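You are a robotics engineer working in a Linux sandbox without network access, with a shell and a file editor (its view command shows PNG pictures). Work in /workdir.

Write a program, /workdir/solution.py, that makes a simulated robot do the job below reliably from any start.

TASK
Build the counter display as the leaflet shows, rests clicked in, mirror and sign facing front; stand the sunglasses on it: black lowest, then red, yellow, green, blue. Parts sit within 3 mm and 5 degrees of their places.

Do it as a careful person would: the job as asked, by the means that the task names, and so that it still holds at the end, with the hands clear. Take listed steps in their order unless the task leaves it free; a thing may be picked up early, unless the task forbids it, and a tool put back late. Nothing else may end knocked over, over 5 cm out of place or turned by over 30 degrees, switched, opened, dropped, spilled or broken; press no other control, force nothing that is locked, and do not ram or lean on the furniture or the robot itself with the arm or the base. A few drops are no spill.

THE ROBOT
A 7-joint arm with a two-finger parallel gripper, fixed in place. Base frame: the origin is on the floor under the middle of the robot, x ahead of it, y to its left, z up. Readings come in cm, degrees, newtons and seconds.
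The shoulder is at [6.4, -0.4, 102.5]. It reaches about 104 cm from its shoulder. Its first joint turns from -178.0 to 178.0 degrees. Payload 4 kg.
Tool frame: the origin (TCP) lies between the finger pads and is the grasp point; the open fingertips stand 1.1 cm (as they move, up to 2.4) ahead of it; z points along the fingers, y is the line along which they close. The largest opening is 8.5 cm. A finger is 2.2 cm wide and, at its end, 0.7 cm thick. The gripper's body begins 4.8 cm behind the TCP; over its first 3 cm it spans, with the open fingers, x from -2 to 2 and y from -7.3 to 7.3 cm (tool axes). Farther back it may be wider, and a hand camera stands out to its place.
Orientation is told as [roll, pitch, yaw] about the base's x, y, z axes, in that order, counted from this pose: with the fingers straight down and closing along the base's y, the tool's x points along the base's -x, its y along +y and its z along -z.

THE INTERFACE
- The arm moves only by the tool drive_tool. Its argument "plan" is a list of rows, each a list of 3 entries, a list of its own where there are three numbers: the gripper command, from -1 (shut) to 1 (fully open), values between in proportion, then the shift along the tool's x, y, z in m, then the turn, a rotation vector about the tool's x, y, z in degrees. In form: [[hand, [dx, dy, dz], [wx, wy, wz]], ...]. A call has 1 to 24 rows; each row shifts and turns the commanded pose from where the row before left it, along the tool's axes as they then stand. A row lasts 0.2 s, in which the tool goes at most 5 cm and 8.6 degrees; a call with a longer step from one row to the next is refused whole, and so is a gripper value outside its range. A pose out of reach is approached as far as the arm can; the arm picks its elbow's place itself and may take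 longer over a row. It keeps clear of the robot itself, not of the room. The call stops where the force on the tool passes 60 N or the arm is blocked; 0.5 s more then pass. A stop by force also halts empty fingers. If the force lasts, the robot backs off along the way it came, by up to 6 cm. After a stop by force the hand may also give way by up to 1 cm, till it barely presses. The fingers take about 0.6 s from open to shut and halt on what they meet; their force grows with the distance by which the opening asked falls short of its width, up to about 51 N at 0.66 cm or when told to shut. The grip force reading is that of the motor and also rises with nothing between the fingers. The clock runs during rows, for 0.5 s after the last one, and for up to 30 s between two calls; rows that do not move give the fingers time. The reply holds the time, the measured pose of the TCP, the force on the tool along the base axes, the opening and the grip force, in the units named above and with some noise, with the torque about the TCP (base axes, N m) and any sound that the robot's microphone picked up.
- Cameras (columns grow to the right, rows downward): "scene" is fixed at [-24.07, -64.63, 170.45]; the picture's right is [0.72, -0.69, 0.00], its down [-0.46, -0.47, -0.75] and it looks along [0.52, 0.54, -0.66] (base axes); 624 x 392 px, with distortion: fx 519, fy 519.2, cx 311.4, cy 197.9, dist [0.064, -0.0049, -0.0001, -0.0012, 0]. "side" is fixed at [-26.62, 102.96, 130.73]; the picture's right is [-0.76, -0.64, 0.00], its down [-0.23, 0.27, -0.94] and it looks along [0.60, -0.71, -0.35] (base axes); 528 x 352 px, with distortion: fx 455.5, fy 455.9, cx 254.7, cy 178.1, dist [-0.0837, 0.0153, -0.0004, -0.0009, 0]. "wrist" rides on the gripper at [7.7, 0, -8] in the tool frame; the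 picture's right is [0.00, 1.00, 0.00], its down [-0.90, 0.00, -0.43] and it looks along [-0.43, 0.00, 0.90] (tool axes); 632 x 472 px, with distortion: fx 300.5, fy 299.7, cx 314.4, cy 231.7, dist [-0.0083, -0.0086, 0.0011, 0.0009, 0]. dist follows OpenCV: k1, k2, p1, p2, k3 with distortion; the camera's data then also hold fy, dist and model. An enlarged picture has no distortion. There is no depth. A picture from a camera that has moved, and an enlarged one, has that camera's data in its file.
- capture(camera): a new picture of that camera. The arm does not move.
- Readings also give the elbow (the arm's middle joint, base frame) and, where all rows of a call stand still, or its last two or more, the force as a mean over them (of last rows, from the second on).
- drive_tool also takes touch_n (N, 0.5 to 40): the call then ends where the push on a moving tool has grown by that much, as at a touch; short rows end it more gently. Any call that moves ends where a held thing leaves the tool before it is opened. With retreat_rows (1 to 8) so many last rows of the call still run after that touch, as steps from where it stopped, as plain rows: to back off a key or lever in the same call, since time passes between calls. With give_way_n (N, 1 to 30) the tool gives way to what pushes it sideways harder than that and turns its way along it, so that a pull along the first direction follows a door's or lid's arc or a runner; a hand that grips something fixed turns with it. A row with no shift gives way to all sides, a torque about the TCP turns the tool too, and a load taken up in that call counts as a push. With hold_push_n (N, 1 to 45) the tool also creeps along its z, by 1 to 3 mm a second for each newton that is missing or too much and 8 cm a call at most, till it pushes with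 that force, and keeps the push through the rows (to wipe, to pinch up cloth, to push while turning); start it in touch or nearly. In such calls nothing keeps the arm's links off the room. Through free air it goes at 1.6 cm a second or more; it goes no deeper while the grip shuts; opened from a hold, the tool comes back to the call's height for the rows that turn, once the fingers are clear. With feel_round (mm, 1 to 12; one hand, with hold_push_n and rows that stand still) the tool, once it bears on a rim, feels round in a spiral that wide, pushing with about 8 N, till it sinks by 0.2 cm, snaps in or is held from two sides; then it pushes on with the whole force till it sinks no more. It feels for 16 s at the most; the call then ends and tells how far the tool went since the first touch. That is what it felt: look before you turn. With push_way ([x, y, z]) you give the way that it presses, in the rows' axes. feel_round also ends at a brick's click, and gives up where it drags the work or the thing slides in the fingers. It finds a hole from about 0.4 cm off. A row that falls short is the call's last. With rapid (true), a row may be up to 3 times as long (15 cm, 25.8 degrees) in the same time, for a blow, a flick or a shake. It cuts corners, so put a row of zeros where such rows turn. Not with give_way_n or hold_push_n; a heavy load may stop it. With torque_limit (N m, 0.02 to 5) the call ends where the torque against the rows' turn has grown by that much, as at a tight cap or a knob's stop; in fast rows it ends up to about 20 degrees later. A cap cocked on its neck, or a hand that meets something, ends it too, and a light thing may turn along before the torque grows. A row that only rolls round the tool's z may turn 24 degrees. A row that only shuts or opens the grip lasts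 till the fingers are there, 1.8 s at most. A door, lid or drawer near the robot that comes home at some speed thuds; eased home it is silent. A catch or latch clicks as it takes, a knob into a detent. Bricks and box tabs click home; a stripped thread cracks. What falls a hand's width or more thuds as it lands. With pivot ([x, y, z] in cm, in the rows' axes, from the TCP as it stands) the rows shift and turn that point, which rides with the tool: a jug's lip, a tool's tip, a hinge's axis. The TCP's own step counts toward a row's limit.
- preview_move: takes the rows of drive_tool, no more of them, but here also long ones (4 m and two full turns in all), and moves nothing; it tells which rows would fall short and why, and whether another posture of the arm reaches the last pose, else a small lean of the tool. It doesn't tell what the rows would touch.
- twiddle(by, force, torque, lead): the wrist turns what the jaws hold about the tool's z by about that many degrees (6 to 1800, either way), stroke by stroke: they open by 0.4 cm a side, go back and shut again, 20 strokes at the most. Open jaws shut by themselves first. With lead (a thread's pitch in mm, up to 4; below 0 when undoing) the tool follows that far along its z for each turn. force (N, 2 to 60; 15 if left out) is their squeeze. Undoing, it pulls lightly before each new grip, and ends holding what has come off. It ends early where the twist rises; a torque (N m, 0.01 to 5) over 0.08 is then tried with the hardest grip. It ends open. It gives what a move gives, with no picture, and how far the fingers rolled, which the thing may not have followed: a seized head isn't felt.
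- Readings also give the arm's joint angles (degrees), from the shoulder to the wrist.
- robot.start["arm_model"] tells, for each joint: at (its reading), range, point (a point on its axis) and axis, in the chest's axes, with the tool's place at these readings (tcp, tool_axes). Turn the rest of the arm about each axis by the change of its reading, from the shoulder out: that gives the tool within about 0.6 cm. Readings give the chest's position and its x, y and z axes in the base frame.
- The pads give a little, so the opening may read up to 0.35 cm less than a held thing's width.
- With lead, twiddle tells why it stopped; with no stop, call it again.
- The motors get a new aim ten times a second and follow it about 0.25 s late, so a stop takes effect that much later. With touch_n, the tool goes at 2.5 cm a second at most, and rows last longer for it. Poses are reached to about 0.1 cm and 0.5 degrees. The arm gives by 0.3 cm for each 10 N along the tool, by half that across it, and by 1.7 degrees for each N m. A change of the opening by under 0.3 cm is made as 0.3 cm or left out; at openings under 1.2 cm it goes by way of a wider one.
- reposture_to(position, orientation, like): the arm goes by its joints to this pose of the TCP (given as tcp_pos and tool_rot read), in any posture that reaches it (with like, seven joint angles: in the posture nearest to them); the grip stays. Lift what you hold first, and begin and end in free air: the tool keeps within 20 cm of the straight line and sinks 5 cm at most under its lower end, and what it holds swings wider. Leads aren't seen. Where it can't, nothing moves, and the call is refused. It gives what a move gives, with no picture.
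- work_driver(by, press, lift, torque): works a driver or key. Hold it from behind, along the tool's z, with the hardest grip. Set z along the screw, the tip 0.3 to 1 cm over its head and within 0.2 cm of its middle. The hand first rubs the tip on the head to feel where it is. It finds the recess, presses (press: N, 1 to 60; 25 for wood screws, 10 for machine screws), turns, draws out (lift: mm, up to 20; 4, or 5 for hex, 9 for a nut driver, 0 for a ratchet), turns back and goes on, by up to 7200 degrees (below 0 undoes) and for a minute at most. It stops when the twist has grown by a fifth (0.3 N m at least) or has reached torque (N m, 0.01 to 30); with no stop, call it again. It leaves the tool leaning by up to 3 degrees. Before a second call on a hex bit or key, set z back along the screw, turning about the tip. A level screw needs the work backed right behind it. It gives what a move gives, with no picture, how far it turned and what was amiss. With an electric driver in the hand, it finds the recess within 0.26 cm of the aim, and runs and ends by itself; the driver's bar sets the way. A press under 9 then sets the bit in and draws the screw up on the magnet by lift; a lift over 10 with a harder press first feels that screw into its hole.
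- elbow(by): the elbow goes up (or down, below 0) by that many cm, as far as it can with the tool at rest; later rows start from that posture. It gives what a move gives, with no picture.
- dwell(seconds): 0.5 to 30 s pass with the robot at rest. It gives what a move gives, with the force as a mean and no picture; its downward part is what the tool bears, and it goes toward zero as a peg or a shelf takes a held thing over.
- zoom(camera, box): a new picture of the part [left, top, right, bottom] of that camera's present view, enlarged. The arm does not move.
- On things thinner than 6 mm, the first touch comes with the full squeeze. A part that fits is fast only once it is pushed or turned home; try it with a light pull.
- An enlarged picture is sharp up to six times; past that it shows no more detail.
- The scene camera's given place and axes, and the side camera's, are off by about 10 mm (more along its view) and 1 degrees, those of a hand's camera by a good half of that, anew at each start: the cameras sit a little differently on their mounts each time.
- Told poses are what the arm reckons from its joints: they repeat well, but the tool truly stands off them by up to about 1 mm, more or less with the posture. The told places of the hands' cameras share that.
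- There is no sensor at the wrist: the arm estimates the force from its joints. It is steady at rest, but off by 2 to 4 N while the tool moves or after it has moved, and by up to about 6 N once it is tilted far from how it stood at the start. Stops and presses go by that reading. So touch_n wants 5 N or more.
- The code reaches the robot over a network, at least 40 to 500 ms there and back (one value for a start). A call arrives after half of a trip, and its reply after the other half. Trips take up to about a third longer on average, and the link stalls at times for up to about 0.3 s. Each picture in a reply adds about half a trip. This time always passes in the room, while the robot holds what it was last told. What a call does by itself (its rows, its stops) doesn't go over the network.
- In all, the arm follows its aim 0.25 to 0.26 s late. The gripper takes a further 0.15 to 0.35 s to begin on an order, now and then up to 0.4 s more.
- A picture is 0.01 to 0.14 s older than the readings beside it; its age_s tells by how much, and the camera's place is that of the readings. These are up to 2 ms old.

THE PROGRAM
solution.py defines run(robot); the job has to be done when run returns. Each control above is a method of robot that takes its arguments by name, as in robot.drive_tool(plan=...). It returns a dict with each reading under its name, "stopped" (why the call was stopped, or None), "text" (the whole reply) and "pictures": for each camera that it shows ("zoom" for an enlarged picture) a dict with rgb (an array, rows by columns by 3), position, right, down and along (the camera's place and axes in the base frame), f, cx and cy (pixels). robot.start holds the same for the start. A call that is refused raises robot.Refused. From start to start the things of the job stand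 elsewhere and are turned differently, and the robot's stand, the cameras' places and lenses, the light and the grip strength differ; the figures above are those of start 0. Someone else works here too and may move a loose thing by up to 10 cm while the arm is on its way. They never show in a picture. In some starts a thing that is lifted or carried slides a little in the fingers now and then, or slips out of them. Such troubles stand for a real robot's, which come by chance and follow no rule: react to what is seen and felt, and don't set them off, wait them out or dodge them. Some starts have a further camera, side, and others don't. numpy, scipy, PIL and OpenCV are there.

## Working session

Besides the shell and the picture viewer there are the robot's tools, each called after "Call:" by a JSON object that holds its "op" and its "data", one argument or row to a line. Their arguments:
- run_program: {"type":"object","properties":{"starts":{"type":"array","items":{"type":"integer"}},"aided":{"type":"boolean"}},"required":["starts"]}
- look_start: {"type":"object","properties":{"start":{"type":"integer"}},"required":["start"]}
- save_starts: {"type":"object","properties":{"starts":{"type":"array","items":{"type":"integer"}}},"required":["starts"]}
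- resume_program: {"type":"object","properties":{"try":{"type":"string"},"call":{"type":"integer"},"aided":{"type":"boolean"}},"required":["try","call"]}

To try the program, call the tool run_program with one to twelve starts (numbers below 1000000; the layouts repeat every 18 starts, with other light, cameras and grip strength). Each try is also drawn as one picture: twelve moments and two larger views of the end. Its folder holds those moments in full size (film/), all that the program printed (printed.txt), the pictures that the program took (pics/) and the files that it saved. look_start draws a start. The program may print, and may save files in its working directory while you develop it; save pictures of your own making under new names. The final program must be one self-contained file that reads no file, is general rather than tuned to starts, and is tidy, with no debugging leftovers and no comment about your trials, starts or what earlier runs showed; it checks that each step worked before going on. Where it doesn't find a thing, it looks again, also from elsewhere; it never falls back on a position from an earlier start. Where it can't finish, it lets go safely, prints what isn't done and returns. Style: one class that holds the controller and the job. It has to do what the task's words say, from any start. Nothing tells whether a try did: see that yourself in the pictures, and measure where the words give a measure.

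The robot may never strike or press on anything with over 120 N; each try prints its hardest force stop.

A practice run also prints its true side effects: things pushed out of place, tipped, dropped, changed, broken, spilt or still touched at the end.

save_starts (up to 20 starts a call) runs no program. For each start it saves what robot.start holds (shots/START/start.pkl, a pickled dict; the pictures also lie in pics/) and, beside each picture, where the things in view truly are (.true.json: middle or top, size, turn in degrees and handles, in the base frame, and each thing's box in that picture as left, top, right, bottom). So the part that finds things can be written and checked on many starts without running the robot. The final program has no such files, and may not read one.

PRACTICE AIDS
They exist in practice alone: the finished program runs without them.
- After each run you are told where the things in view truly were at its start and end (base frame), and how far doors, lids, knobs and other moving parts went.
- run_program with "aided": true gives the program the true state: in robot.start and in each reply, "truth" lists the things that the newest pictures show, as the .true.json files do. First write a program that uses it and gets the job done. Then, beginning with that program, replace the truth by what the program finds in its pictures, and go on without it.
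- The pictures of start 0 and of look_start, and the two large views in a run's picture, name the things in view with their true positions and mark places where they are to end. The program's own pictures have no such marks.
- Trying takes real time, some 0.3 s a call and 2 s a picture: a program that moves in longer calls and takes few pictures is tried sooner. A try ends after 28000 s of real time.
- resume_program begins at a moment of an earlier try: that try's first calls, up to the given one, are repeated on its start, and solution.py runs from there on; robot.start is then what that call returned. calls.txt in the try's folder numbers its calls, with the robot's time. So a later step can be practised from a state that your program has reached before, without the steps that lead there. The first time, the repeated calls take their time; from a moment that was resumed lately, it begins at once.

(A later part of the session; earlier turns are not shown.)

```bash
cd /workdir && ls && wc -l src/*.py && cat src/a_geo.py src/b_parts.py
```

```text
build.sh
devhook.py
dims1.py
dims2.py
dims3.py
dv.py
e1.py
e2.py
ed.py
fitlib.py
g0.py
hs.py
lg.sh
lib0.py
lib1.py
mont.py
par1.json
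par2.json
par3.json
pics
pl.py
resume.py
runs
sh.py
shots
sil.py
solution.py
src
src_017
src_029
st.py
start0
t.py
t1.py
t10.py
t11.py
t12.py
t13.py
t14.py
t15.py
t16.py
t17.py
t2.py
t3.py
t4.py
t5.py
t6.py
t7.py
t8.py
t9.py
tab.py
tn.py
topng.py
v
xm.py
  176 src/a_geo.py
  301 src/b_parts.py
  400 src/c_vis.py
  276 src/d_ctl.py
  751 src/e_job.py
 1904 total
"""Builds the counter display and stands the sunglasses on it.

Lengths are in cm, angles in degrees, poses are 4x4 matrices. The frame of every part has x
toward the back of the display, y to the left and z up when the part is in its place.
"""
import contextlib
import itertools
from types import SimpleNamespace as Record

import cv2
import numpy as np
from scipy.linalg import eigvalsh
from scipy.spatial import ConvexHull
from scipy.spatial.transform import Rotation

# ---------------------------------------------------------------------------- geometry


def shift(x=0.0, y=0.0, z=0.0):
    pose = np.eye(4)
    pose[:3, 3] = x, y, z
    return pose


def spin(vector):
    """The pose that turns by a rotation vector given in radians."""
    pose = np.eye(4)
    pose[:3, :3] = cv2.Rodrigues(np.array(vector, float))[0]
    return pose


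def turn(axis, degrees):
    return spin(np.eye(3)["xyz".index(axis)] * np.radians(degrees))


def about(point, motion):
    """The motion, carried out about a point instead of the origin."""
    return shift(*point) @ motion @ shift(*-np.array(point, float))


def inverse(pose):
    return np.linalg.inv(pose)


def apply(pose, points):
    return np.asarray(points, float) @ pose[:3, :3].T + pose[:3, 3]


def rotation_vector(pose):
    return Rotation.from_matrix(pose[:3, :3]).as_rotvec()


def levelled(pose):
    return shift(*pose[:3, 3]) @ turn("z", np.degrees(np.arctan2(pose[1, 0], pose[0, 0])))


def difference(a, b):
    """Distance and angle between two poses."""
    angle = np.degrees(np.linalg.norm(rotation_vector(inverse(a) @ b)))
    return np.linalg.norm(a[:3, 3] - b[:3, 3]), angle


def boxes(*spans):
    """Boxes from (x0, x1, y0, y1, z0, z1), each as the matrix that maps the unit cube onto it."""
    result = np.tile(np.eye(4), (len(spans), 1, 1))
    for box, span in zip(result, spans):
        low, high = np.array(span[0::2], float), np.array(span[1::2], float)
        box[:3, :3] = np.diag(np.abs(high - low) / 2)
        box[:3, 3] = (high + low) / 2
    return result


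def grown(solids, margin):
    result = solids.copy()
    result[:, :3, :3] *= 1 + margin / np.linalg.norm(solids[:, :3, :3], axis=1, keepdims=True)
    return result


def clearance(bodies, obstacles, limit=2.0):
    """For each set of boxes in bodies, its gap to the obstacles (negative inside), up to limit."""
    gaps = np.full(len(bodies), limit)
    centre, extent = bodies[..., :3, 3], np.abs(bodies[..., :3, :3]).sum(-1)
    middle, size = obstacles[:, :3, 3], np.abs(obstacles[:, :3, :3]).sum(-1)
    low, high = (centre - extent).min((0, 1)) - limit, (centre + extent).max((0, 1)) + limit
    near = ((middle + size > low) & (middle - size < high)).all(1)
    obstacles, middle, size = obstacles[near], middle[near], size[near]
    apart = np.abs(centre[:, :, None] - middle) - extent[:, :, None] - size
    body, piece, other = np.nonzero((apart < limit).all(-1))
    if len(body):
        a, b = bodies[body, piece, :3].swapaxes(1, 2), obstacles[other, :3].swapaxes(1, 2)
        crossed = np.cross(a[:, :3, None], b[:, None, :3]).reshape(-1, 9, 3)
        axes = np.concatenate([a[:, :3], b[:, :3], crossed], 1)
        axes /= np.maximum(np.linalg.norm(axes, axis=2, keepdims=True), 1e-9)
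        spans = np.abs(axes @ np.concatenate([a[:, :3], b[:, :3]], 1).swapaxes(1, 2)).sum(2)
        gap = np.abs((axes * (a[:, 3] - b[:, 3])[:, None]).sum(2)) - spans
        np.minimum.at(gaps, body, np.where(spans > 1e-3, gap, -np.inf).max(1))
    return gaps


def first_hit(starts, ends, solids, skin=0.03):
    """For straight lines, the share of each that lies before the first of the solid boxes."""
    half = np.linalg.norm(solids[:, :3, :3], axis=1)
    axes = solids[:, :3, :3] / half[:, None]
    origin = (np.atleast_2d(starts) - solids[:, None, :3, 3]) @ axes
    ray = (ends - starts) @ axes
    ray[np.abs(ray) < 1e-9] = 1e-9
    half = np.maximum(half - skin, 1e-3)[:, None]
    first, second = (-half - origin) / ray, (half - origin) / ray
    enter, leave = np.minimum(first, second).max(2), np.maximum(first, second).min(2)
    return np.where((enter < leave) & (leave > 0), enter, np.inf).min(0, initial=np.inf)


def hidden(eye, points, solids, skin=0.03):
    return first_hit(eye, points, solids, skin) < 1


def beam(start, end, radius):
    """A box that joins two points."""
    way = end - start
    frame = shift(*start)
    frame[:3, :3] = Rotation.align_vectors([way], [(0, 0, 1)])[0].as_matrix()
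    return frame @ boxes((-radius, radius, -radius, radius, -radius, np.linalg.norm(way) + radius))


# ---------------------------------------------------------------------------- the hand

DOWN = np.diag([-1.0, 1.0, -1.0, 1.0])


def tip_ahead(width):
    """How far the fingertips stand ahead of the TCP at this opening."""
    return np.sqrt(5.75 ** 2 - (width / 2 - 0.57) ** 2) - 3.32


def hand_boxes(width):
    """The hand at this opening, in the tool frame. The first four boxes are the fingers."""
    def link(start, end, radius, half_x):
        way = end - start
        length = np.linalg.norm(way)
        return (shift(0, *start) @ turn("x", np.degrees(np.arctan2(way[1], way[0])))
                @ boxes((-half_x, half_x, -radius / 2, length + radius / 2, -radius, radius)))

    inner, tip = width / 2, tip_ahead(width)
    pivot = np.array([inner + 0.75, tip - 4.45])
    outer = pivot + (1.8, -0.65)
    swing = 0.8 * (1 - width / 8.5) - 0.13
    knuckle = np.array([3.06 + 3.18 * np.cos(swing), -8.37 + 3.18 * np.sin(swing)])
    finger = boxes((-1.1, 1.1, inner, inner + 0.7, tip - 3.75, tip),
                   (-1.1, 1.1, inner + 0.7, inner + 1.3, tip - 4.4, tip - 0.65))
    links = np.concatenate([link(pivot + (0.2, 0.7), outer, 0.55, 1.4),
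                            link(outer, knuckle, 0.55, 1.2),
                            link(knuckle, np.array([3.06, -8.37]), 0.65, 1.2),
                            link(pivot, np.array([1.32, -7.77]), 0.55, 1.95)])
    body = boxes((-2, 2, -4.2, 4.2, -10.2, -4.8), (-3.75, 3.75, -3.75, 3.75, -14, -8.3),
                 (-5.4, -3.1, -1.5, 1.5, -12.2, -8.3), (3, 7.6, -4.8, 4.8, -16.4, -14.1),
                 (-4.6, 4.6, -4.6, 4.6, -36, -14), (3.7, 9.7, -1.4, 1.4, -11.7, -8.3))
    other = turn("z", 180)
    return np.concatenate([finger, other @ finger, links, other @ links, body])


def attitude(pose):
    """Splits a tool orientation into its lean from the vertical and its turn about it."""
    axis = np.cross([0, 0, -1], pose[:3, 2])
    angle = np.arccos(np.clip(-pose[2, 2], -1, 1))
    lean = axis * angle / max(np.linalg.norm(axis), 1e-9)
    upright = spin(-lean) @ pose @ DOWN
    return lean, np.degrees(np.arctan2(upright[1, 0], upright[0, 0]))


def glide(start, end, shares, extra_turn=0):
    """Poses on the way between two poses; extra_turn adds whole turns about the vertical."""
    (lean, heading), (new_lean, new_heading) = attitude(start), attitude(end)
    swing = (new_heading - heading + 180) % 360 - 180 + 360 * extra_turn
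    return [shift(*(start[:3, 3] + (end[:3, 3] - start[:3, 3]) * share))
            @ spin(lean + (new_lean - lean) * share) @ turn("z", heading + swing * share) @ DOWN
            for share in shares]


# ---------------------------------------------------------------------------- the kit

STEP_RUN, STEP_RISE = 4.8, 2.8
BASE_HEIGHT = 1.6
GLASSES_ORDER = ("black", "red", "yellow", "green", "blue")

# Ranges of brightness, redness and yellowness (see tones), counted from those of the tray.
TINTS = {"wood": [(-1.3, 0.7, -0.06, 0.12, -0.13, 0.35)],
         "teak": [(-1.3, 0.5, 0.04, 0.3, -0.2, 0.5)],
         "white": [(-0.8, 1.5, -0.1, 0.1, -0.55, -0.12)],
         "white and teal": [(-1.5, 1.5, -2, 0.1, -0.7, -0.12)],
         "black": [(-4, -0.15, -0.14, 0.12, -0.55, -0.15), (-4, -1.15, -0.14, 0.12, -0.55, 0.05)],
         "red": [(-2, 1, 0.3, 4, -0.7, 0.3)], "yellow": [(-1.5, 1, -1.5, -0.1, 0.45, 4)],
         "green": [(-2, 1, -4, -0.25, -0.35, 0.42)], "blue": [(-2, 1, -0.6, 0.25, -4, -0.52)]}


def chain(points):
    points = np.array(points, float)
    return np.stack([points[:-1], points[1:]], 1)


def rectangle(x0, x1, y0, y1, z):
    return chain([(x0, y0, z), (x1, y0, z), (x1, y1, z), (x0, y1, z), (x0, y0, z)])


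def box_edges(x0, x1, y0, y1, z0, z1):
    uprights = [((x, y, z0), (x, y, z1)) for x in (x0, x1) for y in (y0, y1)]
    return np.concatenate([rectangle(x0, x1, y0, y1, z0), rectangle(x0, x1, y0, y1, z1), uprights])


def plate_edges(outline, axis, half):
    """The edges of a plate with this outline, whose thickness runs along the given axis."""
    faces = [np.insert(np.array(outline, float), axis, depth, axis=1) for depth in (-half, half)]
    return np.concatenate([chain(face) for face in faces] + [np.stack(faces, 1)])


def mirrored(outline):
    """A closed outline from its half at positive y."""
    return outline + [(-y, z) for y, z in outline[::-1]] + outline[:1]


def model(tint, solids, edges):
    """A shape. Its edges have its tint; its body may show other tints too."""
    return Record(solids=boxes(*solids), edges=np.concatenate(edges), tint=TINTS[tint], body=TINTS[tint])


def base_model():
    rim = [np.array([((-13.9, y, z), (13.9, y, z)), ((x, -8.9, z), (x, 8.9, z))])
           for x, y in ((-14.5, -9.5), (14.5, 9.5)) for z in (0, -BASE_HEIGHT)]
    slots = [rectangle(-8.66, 11.66, y - 0.44, y + 0.44, 0) for y in (-8.2, 8.2)]
    slots.append(rectangle(-13.69, -13.11, -7.18, 7.18, 0))
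    return model("black", [(-14.5, 14.5, -9.5, 9.5, -BASE_HEIGHT, 0)], rim + slots)


def side_model():
    outline, solids = [(-9.4, 0), (-9.4, 1.1), (-13, 1.1)], [(-9.4, 10.6, -0.3, 0.3, 0, 1.2)]
    for step in range(5):
        x, z = -13 + STEP_RUN * step, 2.7 + STEP_RISE * step
        outline += [(x, z), (x + 1.6, z), (x + 1.6, z + 0.85), (x + 1.72, z + 0.97),
                    (x + 3.08, z + 0.97), (x + 3.2, z + 0.85), (x + 3.2, z), (x + STEP_RUN, z)]
        solids += [(x, 13, -0.3, 0.3, 1.1, z), (x + 1.6, x + 3.2, -0.3, 0.3, z - 0.1, z + 0.85)]
    outline += [(11, 18.6), (11.82, 18.6), (11.82, 16.2), (12.18, 16.2), (12.18, 18.6),
                (13, 18.6), (13, 1.1), (10.6, 1.1), (10.6, 0), (-9.4, 0)]
    solids.append((11, 13, -0.3, 0.3, 1.1, 18.6))
    return model("white", solids, [plate_edges(outline, 1, 0.3)])


def shelf_model():
    board, lip = (-1.5, 1.5, -9.5, 9.5, 0, 0.9), (-1.5, -1.24, -7, 7, 0.9, 1.5)
    holes = [rectangle(-0.83, 0.83, y - 0.35, y + 0.35, z) for y in (-8.2, 8.2) for z in (0, 0.9)]
    holes.append(rectangle(-0.6, 0.4, -0.45, 0.45, 0.9))
    return model("teak", [board, lip], [box_edges(*board), rectangle(*lip[:4], 1.5)] + holes)


def rest_model():
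    pieces = [(0.7, 1, -1.4, 1.4, 0, 4.2), (-1, 0.7, -0.6, 0.6, 0, 1.9),
              (-0.48, 0.48, -0.4, 0.4, -0.7, 0)]
    rounding = np.tile((0.018, -0.018), 3)
    return model("black", pieces, [box_edges(*piece + rounding) for piece in pieces])


def sign_model():
    plate = (-0.15, 0.15, -7, 7, 0, 3.4)
    return model("white and teal", [plate], [box_edges(*plate)])


def mirror_model():
    outline = mirrored([(7.82, 0), (7.82, 1.4), (8.58, 1.4), (8.58, 0), (9.5, 0), (9.5, 10.2),
                        (9.27, 10.77), (8.7, 11)])
    return model("black", [(-0.15, 0.15, -9.5, 9.5, 0, 11)], [plate_edges(outline, 0, 0.15)])


def glasses_model():
    outline = np.array(mirrored([
        (0, 3.5), (0.62, 3.35), (0.9, 2.2), (1.33, 0.85), (1.85, 0.26), (2.7, 0.03), (4.2, 0),
        (5.45, 0.2), (6.0, 0.62), (6.3, 1.55), (6.45, 3.45), (6.8, 3.45), (6.8, 4.25),
        (6.4, 4.25), (6.1, 4.6), (5.1, 4.8), (3.3, 4.82), (1.5, 4.77), (0.9, 4.6), (0.65, 4.2),
        (0, 4.2)]))
    frame = plate_edges(outline, 0, 0.2)
    frame[..., 0] += 0.0135 * frame[..., 1] ** 2 - 0.35
    lenses = [(-0.5, -0.15, 1.1 * s, 3.8 * s, 0.2, 4.7) for s in (-1, 1)]
    lenses += [(-0.2, 0.15, 3.8 * s, 6.1 * s, 0.4, 4.6) for s in (-1, 1)]
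    temples = [plate_edges([(x, y), (x + 0.22, y), (tip + 0.22, -0.37 * y), (tip, -0.37 * y), (x, y)], 2, 0.32)
               + (0, 0, 3.88) for x, y, tip in ((0.5, 6.7, 0.42), (0.58, -6.7, 0.76))]
    return model("black", lenses + [(0.52, 0.9, -6.6, 6.6, 3.58, 4.18)], [frame] + temples)


def tray_model():
    """The tray that the kit comes on, with its holders; the origin is under the base."""
    holders = [(-13.2, 12, y - 1.1, y + 1.1, 0, 1.15) for y in (-13.7, 13.7)]
    holders += [(13.4, 15.6, 20, 36, 0, 1.0), (13.4, 15.6, -39, -18, 0, 2.2)]
    sockets = []
    for x in range(-15, 10, 6):
        holders += [(x - 1.4, x + 1.4, -39.5, -36.5, 0, 0.9),
                    (x + 1.03, x + 1.3, -26.6, -23.8, 0, 4.2),
                    (x - 0.7, x + 1.03, -25.75, -24.65, 0, 1.8),
                    (x - 1.0, x - 0.75, -31.2, -19.2, 0, 0.6)]
        sockets.append(rectangle(x - 0.55, x + 0.55, -38.48, -37.52, 0.9))
    pieces = holders + [(-17.5, 16.5, -40.4, 40.4, -0.9, 0)]
    return model("wood", pieces, [box_edges(*piece) for piece in pieces] + sockets)


def moved(shape, pose):
    """The shape as seen from a frame in which it has this pose."""
    return Record(solids=pose @ shape.solids, edges=apply(pose, shape.edges), tint=shape.tint)


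BASE_SEAT = shift(0, 0, BASE_HEIGHT)
BASE, TRAY = moved(base_model(), BASE_SEAT), tray_model()

# The table, the leaflet that leans behind the tray, and the neighbouring work, in the tray's frame.
SURROUNDINGS = np.concatenate([
    boxes((-21, 40, -50, 50, -10, -0.9), (-25, 40, 45, 120, -10, 12), (-40, 40, -120, -52, -10, 30)),
    shift(17.1) @ turn("y", 14.6) @ boxes((0, 3, -5, 90, -1, 30))])


def centre_of(shape):
    return np.average(shape.solids[:, :3, 3], 0, np.abs(np.linalg.det(shape.solids)))


def stances_of(shape):
    """The poses in which a shape lies steadily on a level top, its centre over the origin."""
    points, centre, poses = shape.edges.reshape(-1, 3), centre_of(shape), []
    for *normal, offset in ConvexHull(points).equations:
        pose = spin(Rotation.align_vectors([(0, 0, -1)], [normal])[0].as_rotvec()) @ shift(*-centre)
        height = -offset - centre @ normal
        x, y, z = apply(pose, points).T
        foot = cv2.convexHull(np.float32([x, y]).T[z < 0.02 - height])
        steady = cv2.pointPolygonTest(foot, (0, 0), True) > 0.12 * height
        if steady and all(pose[2, :3] @ other[2, :3] < 0.97 for other in poses):
            poses.append(shift(0, 0, height) @ pose)
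    return poses


def grips(closing, width, point, depth, leans, cost=0.0, spread=1.6, stance=np.eye(4)):
    """Grips that close along an axis of the part, as it lies in a stance. The fingers come opened
    wider by spread, lean about that axis, end at some depth past the point, and open by play to
    let go. The tool comes in at the pose entry and holds the part at pose."""
    choices = []
    for lean, heading in itertools.product(leans, (0, 180) if closing == "y" else (90, 270)):
        frame = inverse(stance) @ shift(*point) @ turn(closing, lean) @ turn("z", heading) @ DOWN
        pose = frame @ shift(0, 0, depth - tip_ahead(width))
        choices.append(Record(width=width, spread=spread, play=min(spread, 0.85), cost=cost + abs(lean) / 12,
                              final=True, contact=apply(frame, (0, 0, depth / 2)), pose=pose, entry=pose))
    return choices


def changed(choices, **values):
    return [Record(**{**vars(grip), **values}) for grip in choices]


def interim(choices):
    """Marks grips as fit for shifting a part on the tray, and hardly for setting it in."""
    return changed(choices, final=False)


def corner(lean):
    """How far the lower corner of a leaning fingertip stands below its middle."""
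    return 1.1 * abs(np.sin(np.radians(lean)))


def across(shape, stance, places, leans):
    """Grips from above across a long part that lies in a stance."""
    x, _, z = apply(stance, shape.edges.reshape(-1, 3)).T
    tips = max(z.max() - 1.6, 0.15)
    low, high = x[z > tips].min(), x[z > tips].max()
    return [grip for y, lean in itertools.product(places, leans) for spread, cost in ((1.6, 0), (0.7, 3))
            for grip in grips("x", high - low, ((low + high) / 2, y, tips + corner(lean)), 0, [lean],
                              cost + y ** 2 / 12, spread, stance)]


def scooping(choices):
    """The same grips for a part that lies over the end of a ledge. The hand can't lie as flat as the
    part, so it comes in steeper and wide open, and the closing fingers tilt the part up."""
    return [changed([grip], entry=grip.pose @ about((0, 0, 3.7), turn("x", angle)), spread=3.4, cost=9)[0]
            for grip in choices for angle in (-23, 23)]


def watched(choices, ends):
    """Makes those grips dearer in which the hand's camera sees neither of the part's ends."""
    for grip in choices:
        x, _, z = apply(inverse(grip.pose), ends).T
        bearing = np.degrees(np.arctan2(7.7 - x, z + 8))
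        grip.cost += 0 if ((bearing > -8) & (bearing < 29)).any() else 4
    return choices


def side_grips(_):
    return [grip for grip in grips("y", 0.6, (3.8, 0, 11.1), 3, (0, -10, -20), spread=2) if grip.pose[0, 0] < 0]


def shelf_grips(shape):
    board = across(shape, np.eye(4), (0, -2.5, 2.5, -5, 5, -8.2, 8.2), range(-40, 41, 10))
    others = [grip for y in (0, -2.5, 2.5, -5, 5) for lean in (0, -10, 10)
              for grip in grips("x", 0.26, (-1.37, y, 0.98 + corner(lean)), 0, [lean], 7 + abs(y) / 2)]
    for stance in stances_of(shape):
        if stance[2, 2] < 0.5:
            others += across(shape, stance, (0, -5, 5), (0, -20, 20))
    others += scooping([grip for y in (-8.2, 8.2)
                        for grip in grips("x", 0.9, (-0.45, y, 1.5), 1.5, (0, -25, 25), stance=turn("y", -90))])
    return watched(board + interim(others), [(0, -8.2, 0.9), (0, 8.2, 0.9)])


def rest_grips(_):
    block = [grip for lean, z in ((0, 0.85), (-10, 0.95), (-20, 1.08), (-32, 1.25), (-45, 1.25),
                                  (-58, 1.0), (-72, 0.95), (-90, 0.95))
             for grip in grips("y", 1.2, (0.38 - 1.1 * np.cos(np.radians(lean)), 0, z), 0, [lean])]
    edges = grips("y", 2.8, (0.85, 0, 2.3), 0.9, (0, -20, 20, 35, 45, 55, 70, 90), 3)
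    edges += [grip for lean in (35, 45, 55, 65, 78, 90, 105, 120) for z in (0.7, 1.4, 2.1, 2.8)
              for spread, cost in ((1.6, 5), (0.8, 8))
              for grip in grips("y", 2.8, (0.1 + 1.1 * abs(np.cos(np.radians(lean))), 0, z), 0, [lean], cost, spread)]
    faces = grips("x", 0.3, (0.85, 0, 3.4), 0.6, (0, -30, 30, -45, 45, -60, 60, -90, 90), 5)
    return block[:8] + interim(block[8:] + edges + faces)


def plate_grips(half, height, places):
    return watched([grip for y in places
                    for grip in grips("x", 0.3, (0, y, height), 1.5, range(-48, 49, 12), abs(y) / 4, 2)],
                   [(0, -half, height), (0, half, height)])


def sign_grips(shape):
    lying = [grip for stance in stances_of(shape) for grip in across(shape, stance, (0, -4, 4), [0])]
    ends = [grip for y in (-5.5, 5.5) for grip in grips("x", 0.3, (0, y, 3.4), 1.5, (0, -25, 25))]
    return plate_grips(7, 3.4, (0, -2.5, 2.5, -5, 5)) + interim(lying + scooping(ends))


def mirror_grips(_):
    return plate_grips(9.5, 11, (0, -3, 3, -5.5, 5.5, -7.8, 7.8))


def glasses_grips(shape):
    """Across the frame and the folded temples or, where there is little room, on the rim alone."""
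    choices = changed([grip for y in (-3.6, 3.6) for grip in grips("x", 1.3, (0.25, y, 4.8), 2.1, (0, -10, 10))],
                      play=1.6)
    choices += [grip for y in (-3.0, 3.0)
                for grip in grips("x", 0.4, (-0.23, y, 4.8), 0.55, [0], 8, stance=about((-0.23, y, 0), turn("z", 1.4 * y)))]
    lying = [grip for stance in stances_of(shape) for grip in across(shape, stance, (-3.6, 3.6), (0, -15, 15, -30, 30))]
    ends = [grip for y in (-4.2, 4.2) for grip in grips("x", 1.3, (0.28, y, 4.8), 2.1, (0, -15, 15))]
    return choices + interim(lying + scooping(ends))


def kind(shape, grips_of, entry, caught, lift, homes=(), play=0, nose=0, sure=0.15,
         pick_tilts=(0,), place_tilts=(0,), slack=(0.05, 0.05, 0.03, 0.2, 0.2, 0.3)):
    """What there is to know of one kind of part.

    entry, caught: the heights over its seat at which it meets the seat, and is safely in it.
    lift: how far it is drawn up from where it was taken.
    homes: its places in the tray's holders.
    play: how far it tilts in its holder; nose: the height of the point that enters its seat first.
    sure: how well its edges of every direction have to show in a picture, compared with their mean.
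    pick_tilts, place_tilts: the tilts toward the robot at which it may be taken and set in.
    slack: how far it can move in its seat.
    """
    return Record(**locals(), grips=grips_of(shape), stances=stances_of(shape))


ROW = range(-15, 10, 6)
KINDS = {
    "side": kind(side_model(), side_grips, entry=1.1, caught=0.8, lift=2.0,
                 homes=[shift(-0.2, y, 0.1) for y in (13.7, -13.7)], slack=(0.1, 0.05, 0.03, 0.7, 0.1, 0.2)),
    "shelf": kind(shelf_model(), shelf_grips, entry=1.0, caught=0.75, lift=1.6, sure=0.58),
    "rest": kind(rest_model(), rest_grips, entry=0.7, caught=0.38, lift=1.6, sure=0.58,
                 homes=[shift(x, -38, 0.9) for x in ROW]),
    "sign": kind(sign_model(), sign_grips, entry=1.1, caught=0.85, lift=1.8, homes=[shift(14.5, 28, 0.1)],
                 play=3, pick_tilts=(0, 3, 6, 9, 12), slack=(0.05, 0.15, 0.03, 0.2, 2, 0.3)),
    "mirror": kind(mirror_model(), mirror_grips, entry=3.8, caught=0.9, lift=2.8, homes=[shift(14.5, -28.5, 0.1)],
                   play=2, nose=1.4, pick_tilts=(0, 2, 4), place_tilts=(0, 2, 4, 6, 8, 10, 13, 15, 17, 19),
                   slack=(0.05, 0.1, 0.03, 0.2, 1, 0.3)),
    "glasses": kind(glasses_model(), glasses_grips, entry=1.9, caught=0.4, lift=2.6, play=6,
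                    homes=[shift(x - 0.3, -25.2, 0) @ turn("y", 4) for x in ROW], pick_tilts=(2, 6),
                    place_tilts=(3, 5, 7), slack=(0.15, 0.3, 0.05, 0.5, 3, 1.5))}

# The ends of the mirror's and the left side's holders, over which a lying part can be laid.
LEDGES = [shift(14.5, -37.4, 2.2), shift(-11.6, 13.7, 1.15) @ turn("z", 90)]

# The places to fill, in the leaflet's order.
PLACES = ([("side", 0), ("side", 1)] + [(name, step) for name in ("shelf", "rest") for step in range(5)]
          + [("sign", 0), ("mirror", 0)] + [("glasses", step) for step in range(5)])
```

```bash
cd /workdir && cat src/c_vis.py
```

```text
# ---------------------------------------------------------------------------- vision

CELL = 0.25
COARSE = 4
CORNERS = np.array(list(itertools.product((-1, 1), (-1, 1), (-1, 1), [1])))
INNER = np.array(list(itertools.product((-0.6, 0, 0.6), repeat=3)))
RIMS = np.linspace(*box_edges(-1, 1, -1, 1, -1, 1).swapaxes(0, 1), 9).reshape(-1, 3)


def camera_pose(picture):
    axes = np.array([picture["right"], picture["down"], picture["along"]]).T
    pose = shift(*picture["position"])
    pose[:3, :3] = Rotation.from_matrix(axes).as_matrix()
    return pose


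def make_view(picture, camera, robot):
    """A pinhole picture, ready for measuring, with the boxes of the robot that may be in it."""
    told = camera_pose(picture)
    smooth = cv2.GaussianBlur(picture["rgb"].astype(np.float32), (0, 0), 0.8)
    lines = cv2.blur(smooth, (1, 5))
    grain = np.median(np.linalg.norm(lines[:, 2:] - lines[:, :-2], axis=2)) / 2
    return Record(rgb=picture["rgb"], smooth=smooth, grain=grain, told=told, pose=told @ camera.mount,
                  f=picture["f"], centre=np.array([picture["cx"], picture["cy"]]), robot=robot, camera=camera)


def tones(rgb):
    """Brightness, redness and yellowness as logarithms. Shadows hardly change the last two, and
    highlights on wood hardly change the redness."""
    red, green, blue = np.moveaxis(np.log(rgb + 6), -1, 0)
    return np.stack([(red + green + blue) / 3, red - 1.5 * green + 0.5 * blue, green - blue], -1)


def likeness(rgb, tint, wood):
    """How well colours match a tint, from 0 to 1."""
    relative = tones(rgb) - wood
    inside = [np.minimum(relative - span[0::2], span[1::2] - relative) / (0.3, 0.04, 0.1) for span in tint]
    return np.clip(np.min(inside, -1).max(0) + 0.5, 0, 1)


def project(view, points):
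    """Pixels and depths of points."""
    local = (points - view.pose[:3, 3]) @ view.pose[:3, :3]
    depth = np.maximum(local[..., 2], 0.1)
    return local[..., :2] / depth[..., None] * view.f + view.centre, depth


def in_picture(view, pixels, border=3):
    size = np.array(view.rgb.shape[1::-1])
    return ((pixels > border) & (pixels < size - 1 - border)).all(-1)


def sample(image, pixels):
    return cv2.remap(image, pixels.astype(np.float32), None, cv2.INTER_LINEAR,
                     borderMode=cv2.BORDER_REPLICATE)


def visible(view, points, solids):
    pixels, depth = project(view, points)
    seen = in_picture(view, pixels) & (depth > 3)
    seen[seen] = ~hidden(view.pose[:3, 3], points[seen], np.concatenate([solids, view.robot]))
    return seen


def edge_samples(view, shape, pose, solids, spacing=6):
    """Points on the visible edges of a shape, in its frame, with their edges' directions."""
    ends, depth = project(view, apply(pose, shape.edges))
    length = np.linalg.norm(ends[:, 1] - ends[:, 0], axis=1)
    counts = np.where((length > 5) & (depth > 1).any(1), np.clip(length / spacing, 1, 250), 0)
    counts = counts.astype(int)
    edge = np.repeat(np.arange(len(counts)), counts)
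    share = (np.arange(len(edge)) - np.repeat(np.cumsum(counts) - counts, counts) + 0.5)
    way = shape.edges[edge, 1] - shape.edges[edge, 0]
    points = shape.edges[edge, 0] + way * (share / counts[edge])[:, None]
    seen = visible(view, apply(pose, points), solids)
    return points[seen], way[seen] / np.linalg.norm(way[seen], axis=1, keepdims=True)


def edge_candidates(view, shape, pose, solids, reach):
    """For points on a shape's edges, the picture's edges within reach that border on its tint."""
    points, ways = edge_samples(view, shape, pose, solids)
    if not len(points):
        return None
    pixels, depth = project(view, apply(pose, points))
    along = project(view, apply(pose, points + 0.01 * ways))[0] - pixels
    along /= np.maximum(np.linalg.norm(along, axis=1, keepdims=True), 1e-9)
    across = along[:, ::-1] * (-1, 1)
    span = int(np.clip(reach * view.f / np.median(depth), 3, 70)) + 3
    steps = np.arange(-span, span + 1)
    line = pixels[:, None] + steps[:, None] * across[:, None]
    profile = sum(sample(view.smooth, line + offset * along[:, None])
                  for offset in (-2.4, -1.2, 0, 1.2, 2.4)) / 5
    slope = np.linalg.norm(profile[:, 3:-1] - profile[:, 1:-3], axis=2) / 2
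    before, here, after = slope[:, :-2], slope[:, 1:-1], slope[:, 2:]
    contrast = (here - 2 * view.grain) / (profile[:, 3:-3].mean(2) + 25)
    peak = (here > before) & (here >= after) & (contrast > 0.008)
    offsets = steps[3:-3] + 0.5 * (before - after) / np.minimum(before - 2 * here + after, -1e-9)
    strength = np.where(peak, np.clip(contrast / 0.08, 0.05, 1) ** 0.7, 0)
    if view.camera.wood is not None:
        match = likeness(profile, shape.tint, view.camera.wood)
        left, right = np.maximum(match[:, :-6], match[:, 1:-5]), np.maximum(match[:, 5:-1], match[:, 6:])
        eye, aside = view.pose[:3, 3], across @ view.pose[:3, :2].T * (2 * depth / view.f)[:, None]
        body = [hidden(eye, 2 * (apply(pose, points) + way) - eye, pose @ shape.solids, 0)[:, None]
                for way in (-aside, aside)]
        outline = np.where(body[0], left * (1 - 0.75 * right), right * (1 - 0.75 * left))
        strength *= 0.04 + 0.96 * np.where(body[0] == body[1], np.maximum(left, right), outline)
    return Record(view=view, points=points, pixels=pixels, across=across, strength=strength,
                  offsets=np.where(peak, offsets, 0), scale=depth / view.f)


def edge_pull(found, pose, blur):
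    """Normal equations for a small move of the shape (first six) and of the camera (last six),
    and for each edge point how well an edge of the picture bears it out."""
    view = found.view
    world = apply(pose, found.points)
    pixels, depth = project(view, world)
    miss = found.offsets - ((pixels - found.pixels) * found.across).sum(1)[:, None]
    sigma = np.maximum(blur / found.scale, 0.9)[:, None]
    share = found.strength * np.exp(-0.5 * (miss / sigma) ** 2)
    share /= share.sum(1, keepdims=True) + 0.12
    weight = share.sum(1)
    normal = np.c_[found.across, -((pixels - view.centre) * found.across).sum(1) / view.f]
    own = normal @ view.pose[:3, :3].T @ pose[:3, :3]
    local = (world - view.pose[:3, 3]) @ view.pose[:3, :3]
    slopes = np.c_[own, np.cross(found.points, own), -normal, -np.cross(local, normal)]
    trust = 0.15 / (0.05 ** 2 + found.scale ** 2 + blur ** 2)
    pull = (share * miss).sum(1) * depth / view.f
    return slopes.T @ (slopes * (weight * trust)[:, None]), slopes.T @ (pull * trust), weight, own


def twist(vector):
    return shift(*vector[:3]) @ spin(vector[3:])


def untwist(pose):
    return np.r_[pose[:3, 3], rotation_vector(pose)]


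def stiffness(play, frame=np.eye(4)):
    """The information matrix of a guess that may be off by so many cm and degrees, along and
    about the axes of a frame that is given in the guess's own."""
    back = inverse(frame)
    change = np.kron(np.eye(2), back[:3, :3])
    change[:3, 3:] = np.cross(back[:3, 3], back[:3, :3].T).T
    return change.T @ np.diag(1 / np.r_[play[:3], np.radians(play[3:])] ** 2) @ change


def level_stiffness(play, shape, pose):
    """The same, with the play counted along level axes through the middle of the shape."""
    middle = apply(pose, shape.edges.reshape(-1, 3)).mean(0)
    return stiffness(play, inverse(pose) @ shift(*middle))


def gather(views, shapes, pose, solids, reach):
    solids = np.concatenate([solids] + [pose @ shape.solids for shape in shapes])
    found = [edge_candidates(view, shape, pose, solids, reach) for view in views for shape in shapes]
    return [item for item in found if item]


def fit(views, shapes, guess, prior, solids, reach=0.4):
    """The pose near the guess at which the shapes' edges lie on those of the pictures, with the
    share of visible edge that was found and the number of visible edge points."""
    pose = guess
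    for distance in (reach, min(reach, max(reach / 2.5, 0.2)), 0.1):
        found = gather(views, shapes, pose, solids, distance)
        if not found:
            return Record(pose=guess, support=0.0, weakest=0.0, count=0)
        for blur in np.geomspace(distance / 2, distance / 5, 6):
            pulls = [edge_pull(item, pose, blur) for item in found]
            information = prior + sum(pull[0][:6, :6] for pull in pulls)
            push = sum(pull[1][:6] for pull in pulls) - prior @ untwist(inverse(guess) @ pose)
            pose = pose @ twist(np.linalg.solve(information, push))
    weights, normals = (np.concatenate([pull[index] for pull in pulls]) for index in (2, 3))
    normals /= np.linalg.norm(normals, axis=1, keepdims=True)
    weakest = eigvalsh(normals.T * weights @ normals + 2 * weights.mean() * np.eye(3),
                       normals.T @ normals + 2 * np.eye(3))[0]
    return Record(pose=pose, support=weights.mean(), weakest=weakest, count=len(weights))


def best_of(finds):
    return max(finds, key=lambda found: found.support + found.weakest)


def evidence(found):
    """Ranks fits that show different edges of a shape: each edge point counts for or against."""
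    return (found.support + found.weakest / 2 - 0.4) * found.count


def hunt(views, shape, pose, prior, solids, tries=30):
    """The best of many fits that begin anywhere within the prior's play round a pose."""
    draws = np.random.default_rng(0).multivariate_normal(np.zeros(6), np.linalg.inv(prior), tries)
    return best_of(fit(views, [shape], pose @ twist(draw), prior, solids, 0.8) for draw in draws)


def calibrate(views, shapes, guess, solids, mount, reaches, rise):
    """Finds the camera's true seat on the hand, and the pose of level shapes whose height is
    known to within rise, from several views."""
    pose, pulls = guess, []
    prior = np.diag(1 / np.r_[5, 5, rise, np.radians([0.01, 0.01, 5]), [0.4] * 3, np.radians([0.6] * 3)] ** 2)
    for distance in reaches:
        for view in views:
            view.pose = view.told @ mount
        found = gather(views, shapes, pose, solids, distance)
        for blur in np.geomspace(distance / 2, distance / 5, 6):
            pulls = [edge_pull(item, pose, blur) for item in found]
            offset = np.r_[untwist(inverse(guess) @ pose), untwist(mount)]
            step = np.linalg.solve(prior + sum(pull[0] for pull in pulls),
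                                   sum(pull[1] for pull in pulls) - prior @ offset)
            pose, mount = pose @ twist(step[:6]), mount @ twist(step[6:])
            for view in views:
                view.pose = view.told @ mount
    return pose, mount, np.concatenate([pull[2] for pull in pulls] + [[0]]).mean()


def on_plane(view, pixels, height):
    """Where the rays through these pixels meet the level plane at this height."""
    rays = np.c_[(pixels - view.centre) / view.f, np.ones(len(pixels))] @ view.pose[:3, :3].T
    eye = view.pose[:3, 3]
    return eye + rays * ((height - eye[2]) / np.minimum(rays[:, 2], -0.05))[:, None]


def uncovered(view, solids):
    """A mask of the pixels that neither the solids nor the robot cover."""
    free = np.ones(view.rgb.shape[:2], np.uint8)
    for corners in np.concatenate([solids, view.robot])[:, :3] @ CORNERS.T:
        outline, distance = project(view, corners.T)
        if distance.min() > 1:
            cv2.fillConvexPoly(free, cv2.convexHull(outline.round().astype(np.int32)), 0)
    return free


def base_guesses(view):
    """Poses of the dark, colourless rectangles in a view that have the base's proportions."""
    bright, _, yellow = np.moveaxis(tones(cv2.GaussianBlur(view.smooth, (0, 0), 1.5)), -1, 0)
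    free = cv2.erode(uncovered(view, view.robot), np.ones((9, 9), np.uint8))
    eye, guesses = view.pose[:3, 3], []
    for darker, paler in itertools.product((0.35, 0.6, 0.85, 1.1), (0.12, 0.25)):
        mask = (bright < np.percentile(bright, 70) - darker) & (yellow < np.percentile(yellow, 90) - paler)
        mask = cv2.morphologyEx(mask * free, cv2.MORPH_OPEN, np.ones((9, 9), np.uint8))
        for contour in cv2.findContours(mask, cv2.RETR_EXTERNAL, cv2.CHAIN_APPROX_NONE)[0]:
            pixels = contour[:, 0].astype(float)
            if cv2.contourArea(contour) < 3000 or not in_picture(view, pixels).all():
                continue
            flat = on_plane(view, pixels, eye[2] - 50)[:, :2].astype(np.float32)
            middle, size, angle = cv2.minAreaRect(flat)
            if not 1.35 < max(size) / min(size) < 1.75 or cv2.contourArea(flat) < 0.8 * np.prod(size):
                continue
            angle = (angle + (90 if size[0] < size[1] else 0) + 90) % 180 - 90
            centre = eye + (np.r_[middle, eye[2] - 50] - eye) * np.sqrt(29 * 19 / np.prod(size))
            guesses.append(shift(*centre) @ turn("z", angle) @ inverse(BASE_SEAT))
    return guesses


def plan_view(views, frame, height, tint, solids):
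    """A map of how well the level plane at this height in the frame matches the tint, leaving out
    what the solids hide or cover. Gives the map, the weights and the place of each cell."""
    cells = np.stack(np.meshgrid(np.arange(-24, 22, CELL), np.arange(-50, 50, CELL), [height],
                                 indexing="ij"), -1)[:, :, 0]
    total, weight = np.zeros((2,) + cells.shape[:2], np.float32)
    for view in views:
        pixels, depth = project(view, apply(frame, cells))
        seen = sample(uncovered(view, solids), pixels) * in_picture(view, pixels) * (view.f / depth) ** 2
        total += seen * likeness(sample(view.smooth, pixels), tint, view.camera.wood)
        weight += seen
    return total / np.maximum(weight, 1e-6), weight > 0, cells


def flat_guesses(views, frame, shape, stance, solids, limit):
    """Poses at which a part that lies on the frame's floor in this stance would fill a patch of its tint."""
    corners = (stance @ shape.solids)[:, :3] @ CORNERS.T
    match, seen, cells = plan_view(views, frame, 0.55 * corners[:, 2].max(), shape.body, solids)
    match = np.where(seen, match, 0.25).astype(np.float32)
    radius = np.linalg.norm(corners[:, :2], axis=1).max()
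    half = int(radius / CELL) + 4
    best, angles = np.zeros_like(match), np.zeros_like(match)
    for angle in np.linspace(0, 360, 4 * int(2.5 * radius + 2), endpoint=False):
        inside = np.zeros((2 * half + 1,) * 2, np.uint8)
        for box in turn("z", angle)[:2, :3] @ corners:
            outline = (16 * (box.T[:, ::-1] / CELL + half)).astype(np.int32)
            cv2.fillConvexPoly(inside, cv2.convexHull(outline), 1, shift=4)
        ring = cv2.dilate(inside, np.ones((5, 5), np.uint8)) - inside
        score = cv2.filter2D(match, -1, inside / inside.sum() - 0.6 * ring / ring.sum())
        angles[score > best] = angle
        best = np.maximum(best, score)
    best[(cells[..., 0] < -20) | (np.abs(cells[..., 1]) > 43)] = 0
    top = (best == cv2.dilate(best, np.ones((9, 9), np.uint8))) & (best > 0.3)
    peaks = sorted(zip(*np.nonzero(top)), key=lambda cell: -best[cell])[:limit]
    return [frame @ shift(*cells[cell][:2], 0) @ turn("z", angles[cell] + flip) @ stance
            for cell in peaks for flip in (0, 180)]


def colours_at(view, points):
    return sample(view.smooth, project(view, points)[0][None])[0] if len(points) else np.zeros((0, 3))


def tint_at(view, points, tint):
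    return likeness(colours_at(view, points), tint, view.camera.wood)


def agreement(view, pans, things, solids_without):
    """For each small turn of the camera, how well the things show their tints where they should."""
    scores = np.zeros(len(pans))
    for thing in things:
        points = np.concatenate([apply(thing.pose @ box, RIMS) for box in grown(thing.shape.solids, -0.3)])
        points = points[visible(view, points, solids_without(thing))]
        if len(points) > 20:
            local = apply(inverse(view.pose), points)
            turned = apply(view.pose, (local @ np.array(pans)[:, :3, :3]).reshape(-1, 3))
            pixels = project(view, turned)[0].reshape(len(pans), -1, 2)
            scores += likeness(sample(view.smooth, pixels), thing.shape.tint, view.camera.wood).mean(1)
    return scores


def surplus(view, tint, solids):
    """For a coarse grid of pixels: how much better they match the tint than their surroundings and
    the known solid behind them do, and the depth of that solid."""
    match = likeness(view.smooth[::COARSE, ::COARSE], tint, view.camera.wood)
    pixels = COARSE * np.indices(match.shape).reshape(2, -1).T[:, ::-1]
    ends = apply(view.pose, np.c_[(pixels - view.centre) / view.f, np.ones(len(pixels))])
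    depths = np.array([first_hit(view.pose[:3, 3], ends, solid[None]) for solid in [*solids, *view.robot]])
    owner, depth = depths.argmin(0).reshape(match.shape), depths.min(0).reshape(match.shape)
    span = int(6 * view.f / np.median(depth[np.isfinite(depth)]) / COARSE)
    broad = cv2.morphologyEx(match, cv2.MORPH_OPEN, np.ones((span, span), np.uint8))
    gain = np.zeros_like(match)
    for index in np.unique(owner[np.isfinite(depth)]):
        own = (owner == index) & np.isfinite(depth)
        gain[own] = match[own] - np.maximum(broad[own], max(match[own].mean(), 0.5))
    return np.dstack([gain, np.minimum(depth, 1e3)]).astype(np.float32)


def skin_of(shape, count, random):
    """Points spread evenly over a shape's faces, with the faces' normals."""
    faces = [(box, axis, side) for box in shape.solids for axis in range(3) for side in (-1, 1)]
    areas = np.array([abs(np.linalg.det(box)) / np.linalg.norm(box[:3, axis]) for box, axis, _ in faces])
    points, normals = [], []
    for index in np.searchsorted(np.cumsum(areas) / areas.sum(), (np.arange(count) + 0.5) / count):
        box, axis, side = faces[index]
        points.append(apply(box, np.insert(random.uniform(-1, 1, 2), axis, side)))
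        normals.append(side * box[:3, axis] / np.linalg.norm(box[:3, axis]))
    return np.array(points), np.array(normals)


def loose_guess(views, frame, shape, solids):
    """The pose, at any height and slant, at which a shape would best cover a patch of its tint that
    the known solids don't account for. Random first guesses are improved by random steps."""
    def gains(view, known, points):
        pixels, depth = project(view, points)
        gain, behind = np.moveaxis(sample(known, pixels / COARSE), -1, 0)
        return gain * (depth < behind + 0.3) * in_picture(view, pixels)

    def scores(poses):
        axes = poses[:, :3, :3].swapaxes(1, 2)
        points, facing, total = skin @ axes + poses[:, None, :3, 3], normals @ axes, 0
        for view, known in zip(views, maps):
            rays = view.pose[:3, 3] - points
            area = np.maximum((rays * facing).sum(-1), 0) / np.linalg.norm(rays, axis=-1)
            total += (area * gains(view, known, points)).sum(1)
        return total

    def placed(places, turns):
        poses = np.tile(np.eye(4), (len(places), 1, 1))
        poses[:, :3, 3], poses[:, :3, :3] = places, Rotation.from_rotvec(turns).as_matrix()
        return poses

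    random = np.random.default_rng(0)
    maps = [surplus(view, shape.body, solids) for view in views]
    skin, normals = skin_of(shape, 120, random)
    middle = (skin.min(0) + skin.max(0)) / 2
    skin -= middle
    spots = apply(frame, random.uniform((-20, -44, 0), (18, 44, 22), (1000, 400, 3)))
    merit = sum(gains(view, surplus(view, shape.tint, solids), spots) for view in views)
    spots = spots.reshape(-1, 3)[np.argsort(-merit.ravel())[:500]].repeat(16, 0)
    poses = placed(spots, Rotation.random(len(spots), 0).as_rotvec())
    arms = np.sqrt(skin.var(0).sum() - skin.var(0))
    for size, kept in zip(np.geomspace(1.0, 0.1, 24), np.geomspace(80, 12, 24).astype(int)):
        poses = poses[np.argsort(-scores(poses))[:kept]]
        steps = random.normal(0, size, (kept * 30, 6)) * (random.random((kept * 30, 6)) < 0.5)
        steps[::30] = 0
        trials = poses.repeat(30, 0) @ placed(steps[:, :3], steps[:, 3:] / arms)
        poses = trials[30 * np.arange(kept) + scores(trials).reshape(kept, 30).argmax(1)]
    return poses[np.argmax(scores(poses))] @ shift(*-middle)


def flipped(shape, pose):
    """A pose, and those in which the shape is turned over about one of its axes."""
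    return [pose] + [pose @ about(centre_of(shape), turn(axis, 180)) for axis in "zyx"]


def filling(views, shape, pose, solids):
    """How well the pictures show the shape's tint where its body would be."""
    points = np.concatenate([apply(pose @ box, INNER) for box in shape.solids])
    bulk = np.repeat(np.abs(np.linalg.det(shape.solids)), len(INNER))
    total = weight = 0.0
    for view in views:
        seen = visible(view, points, solids)
        total += tint_at(view, points[seen], shape.body) @ bulk[seen]
        weight += bulk[seen].sum()
    return total / max(weight, 1e-9)
```

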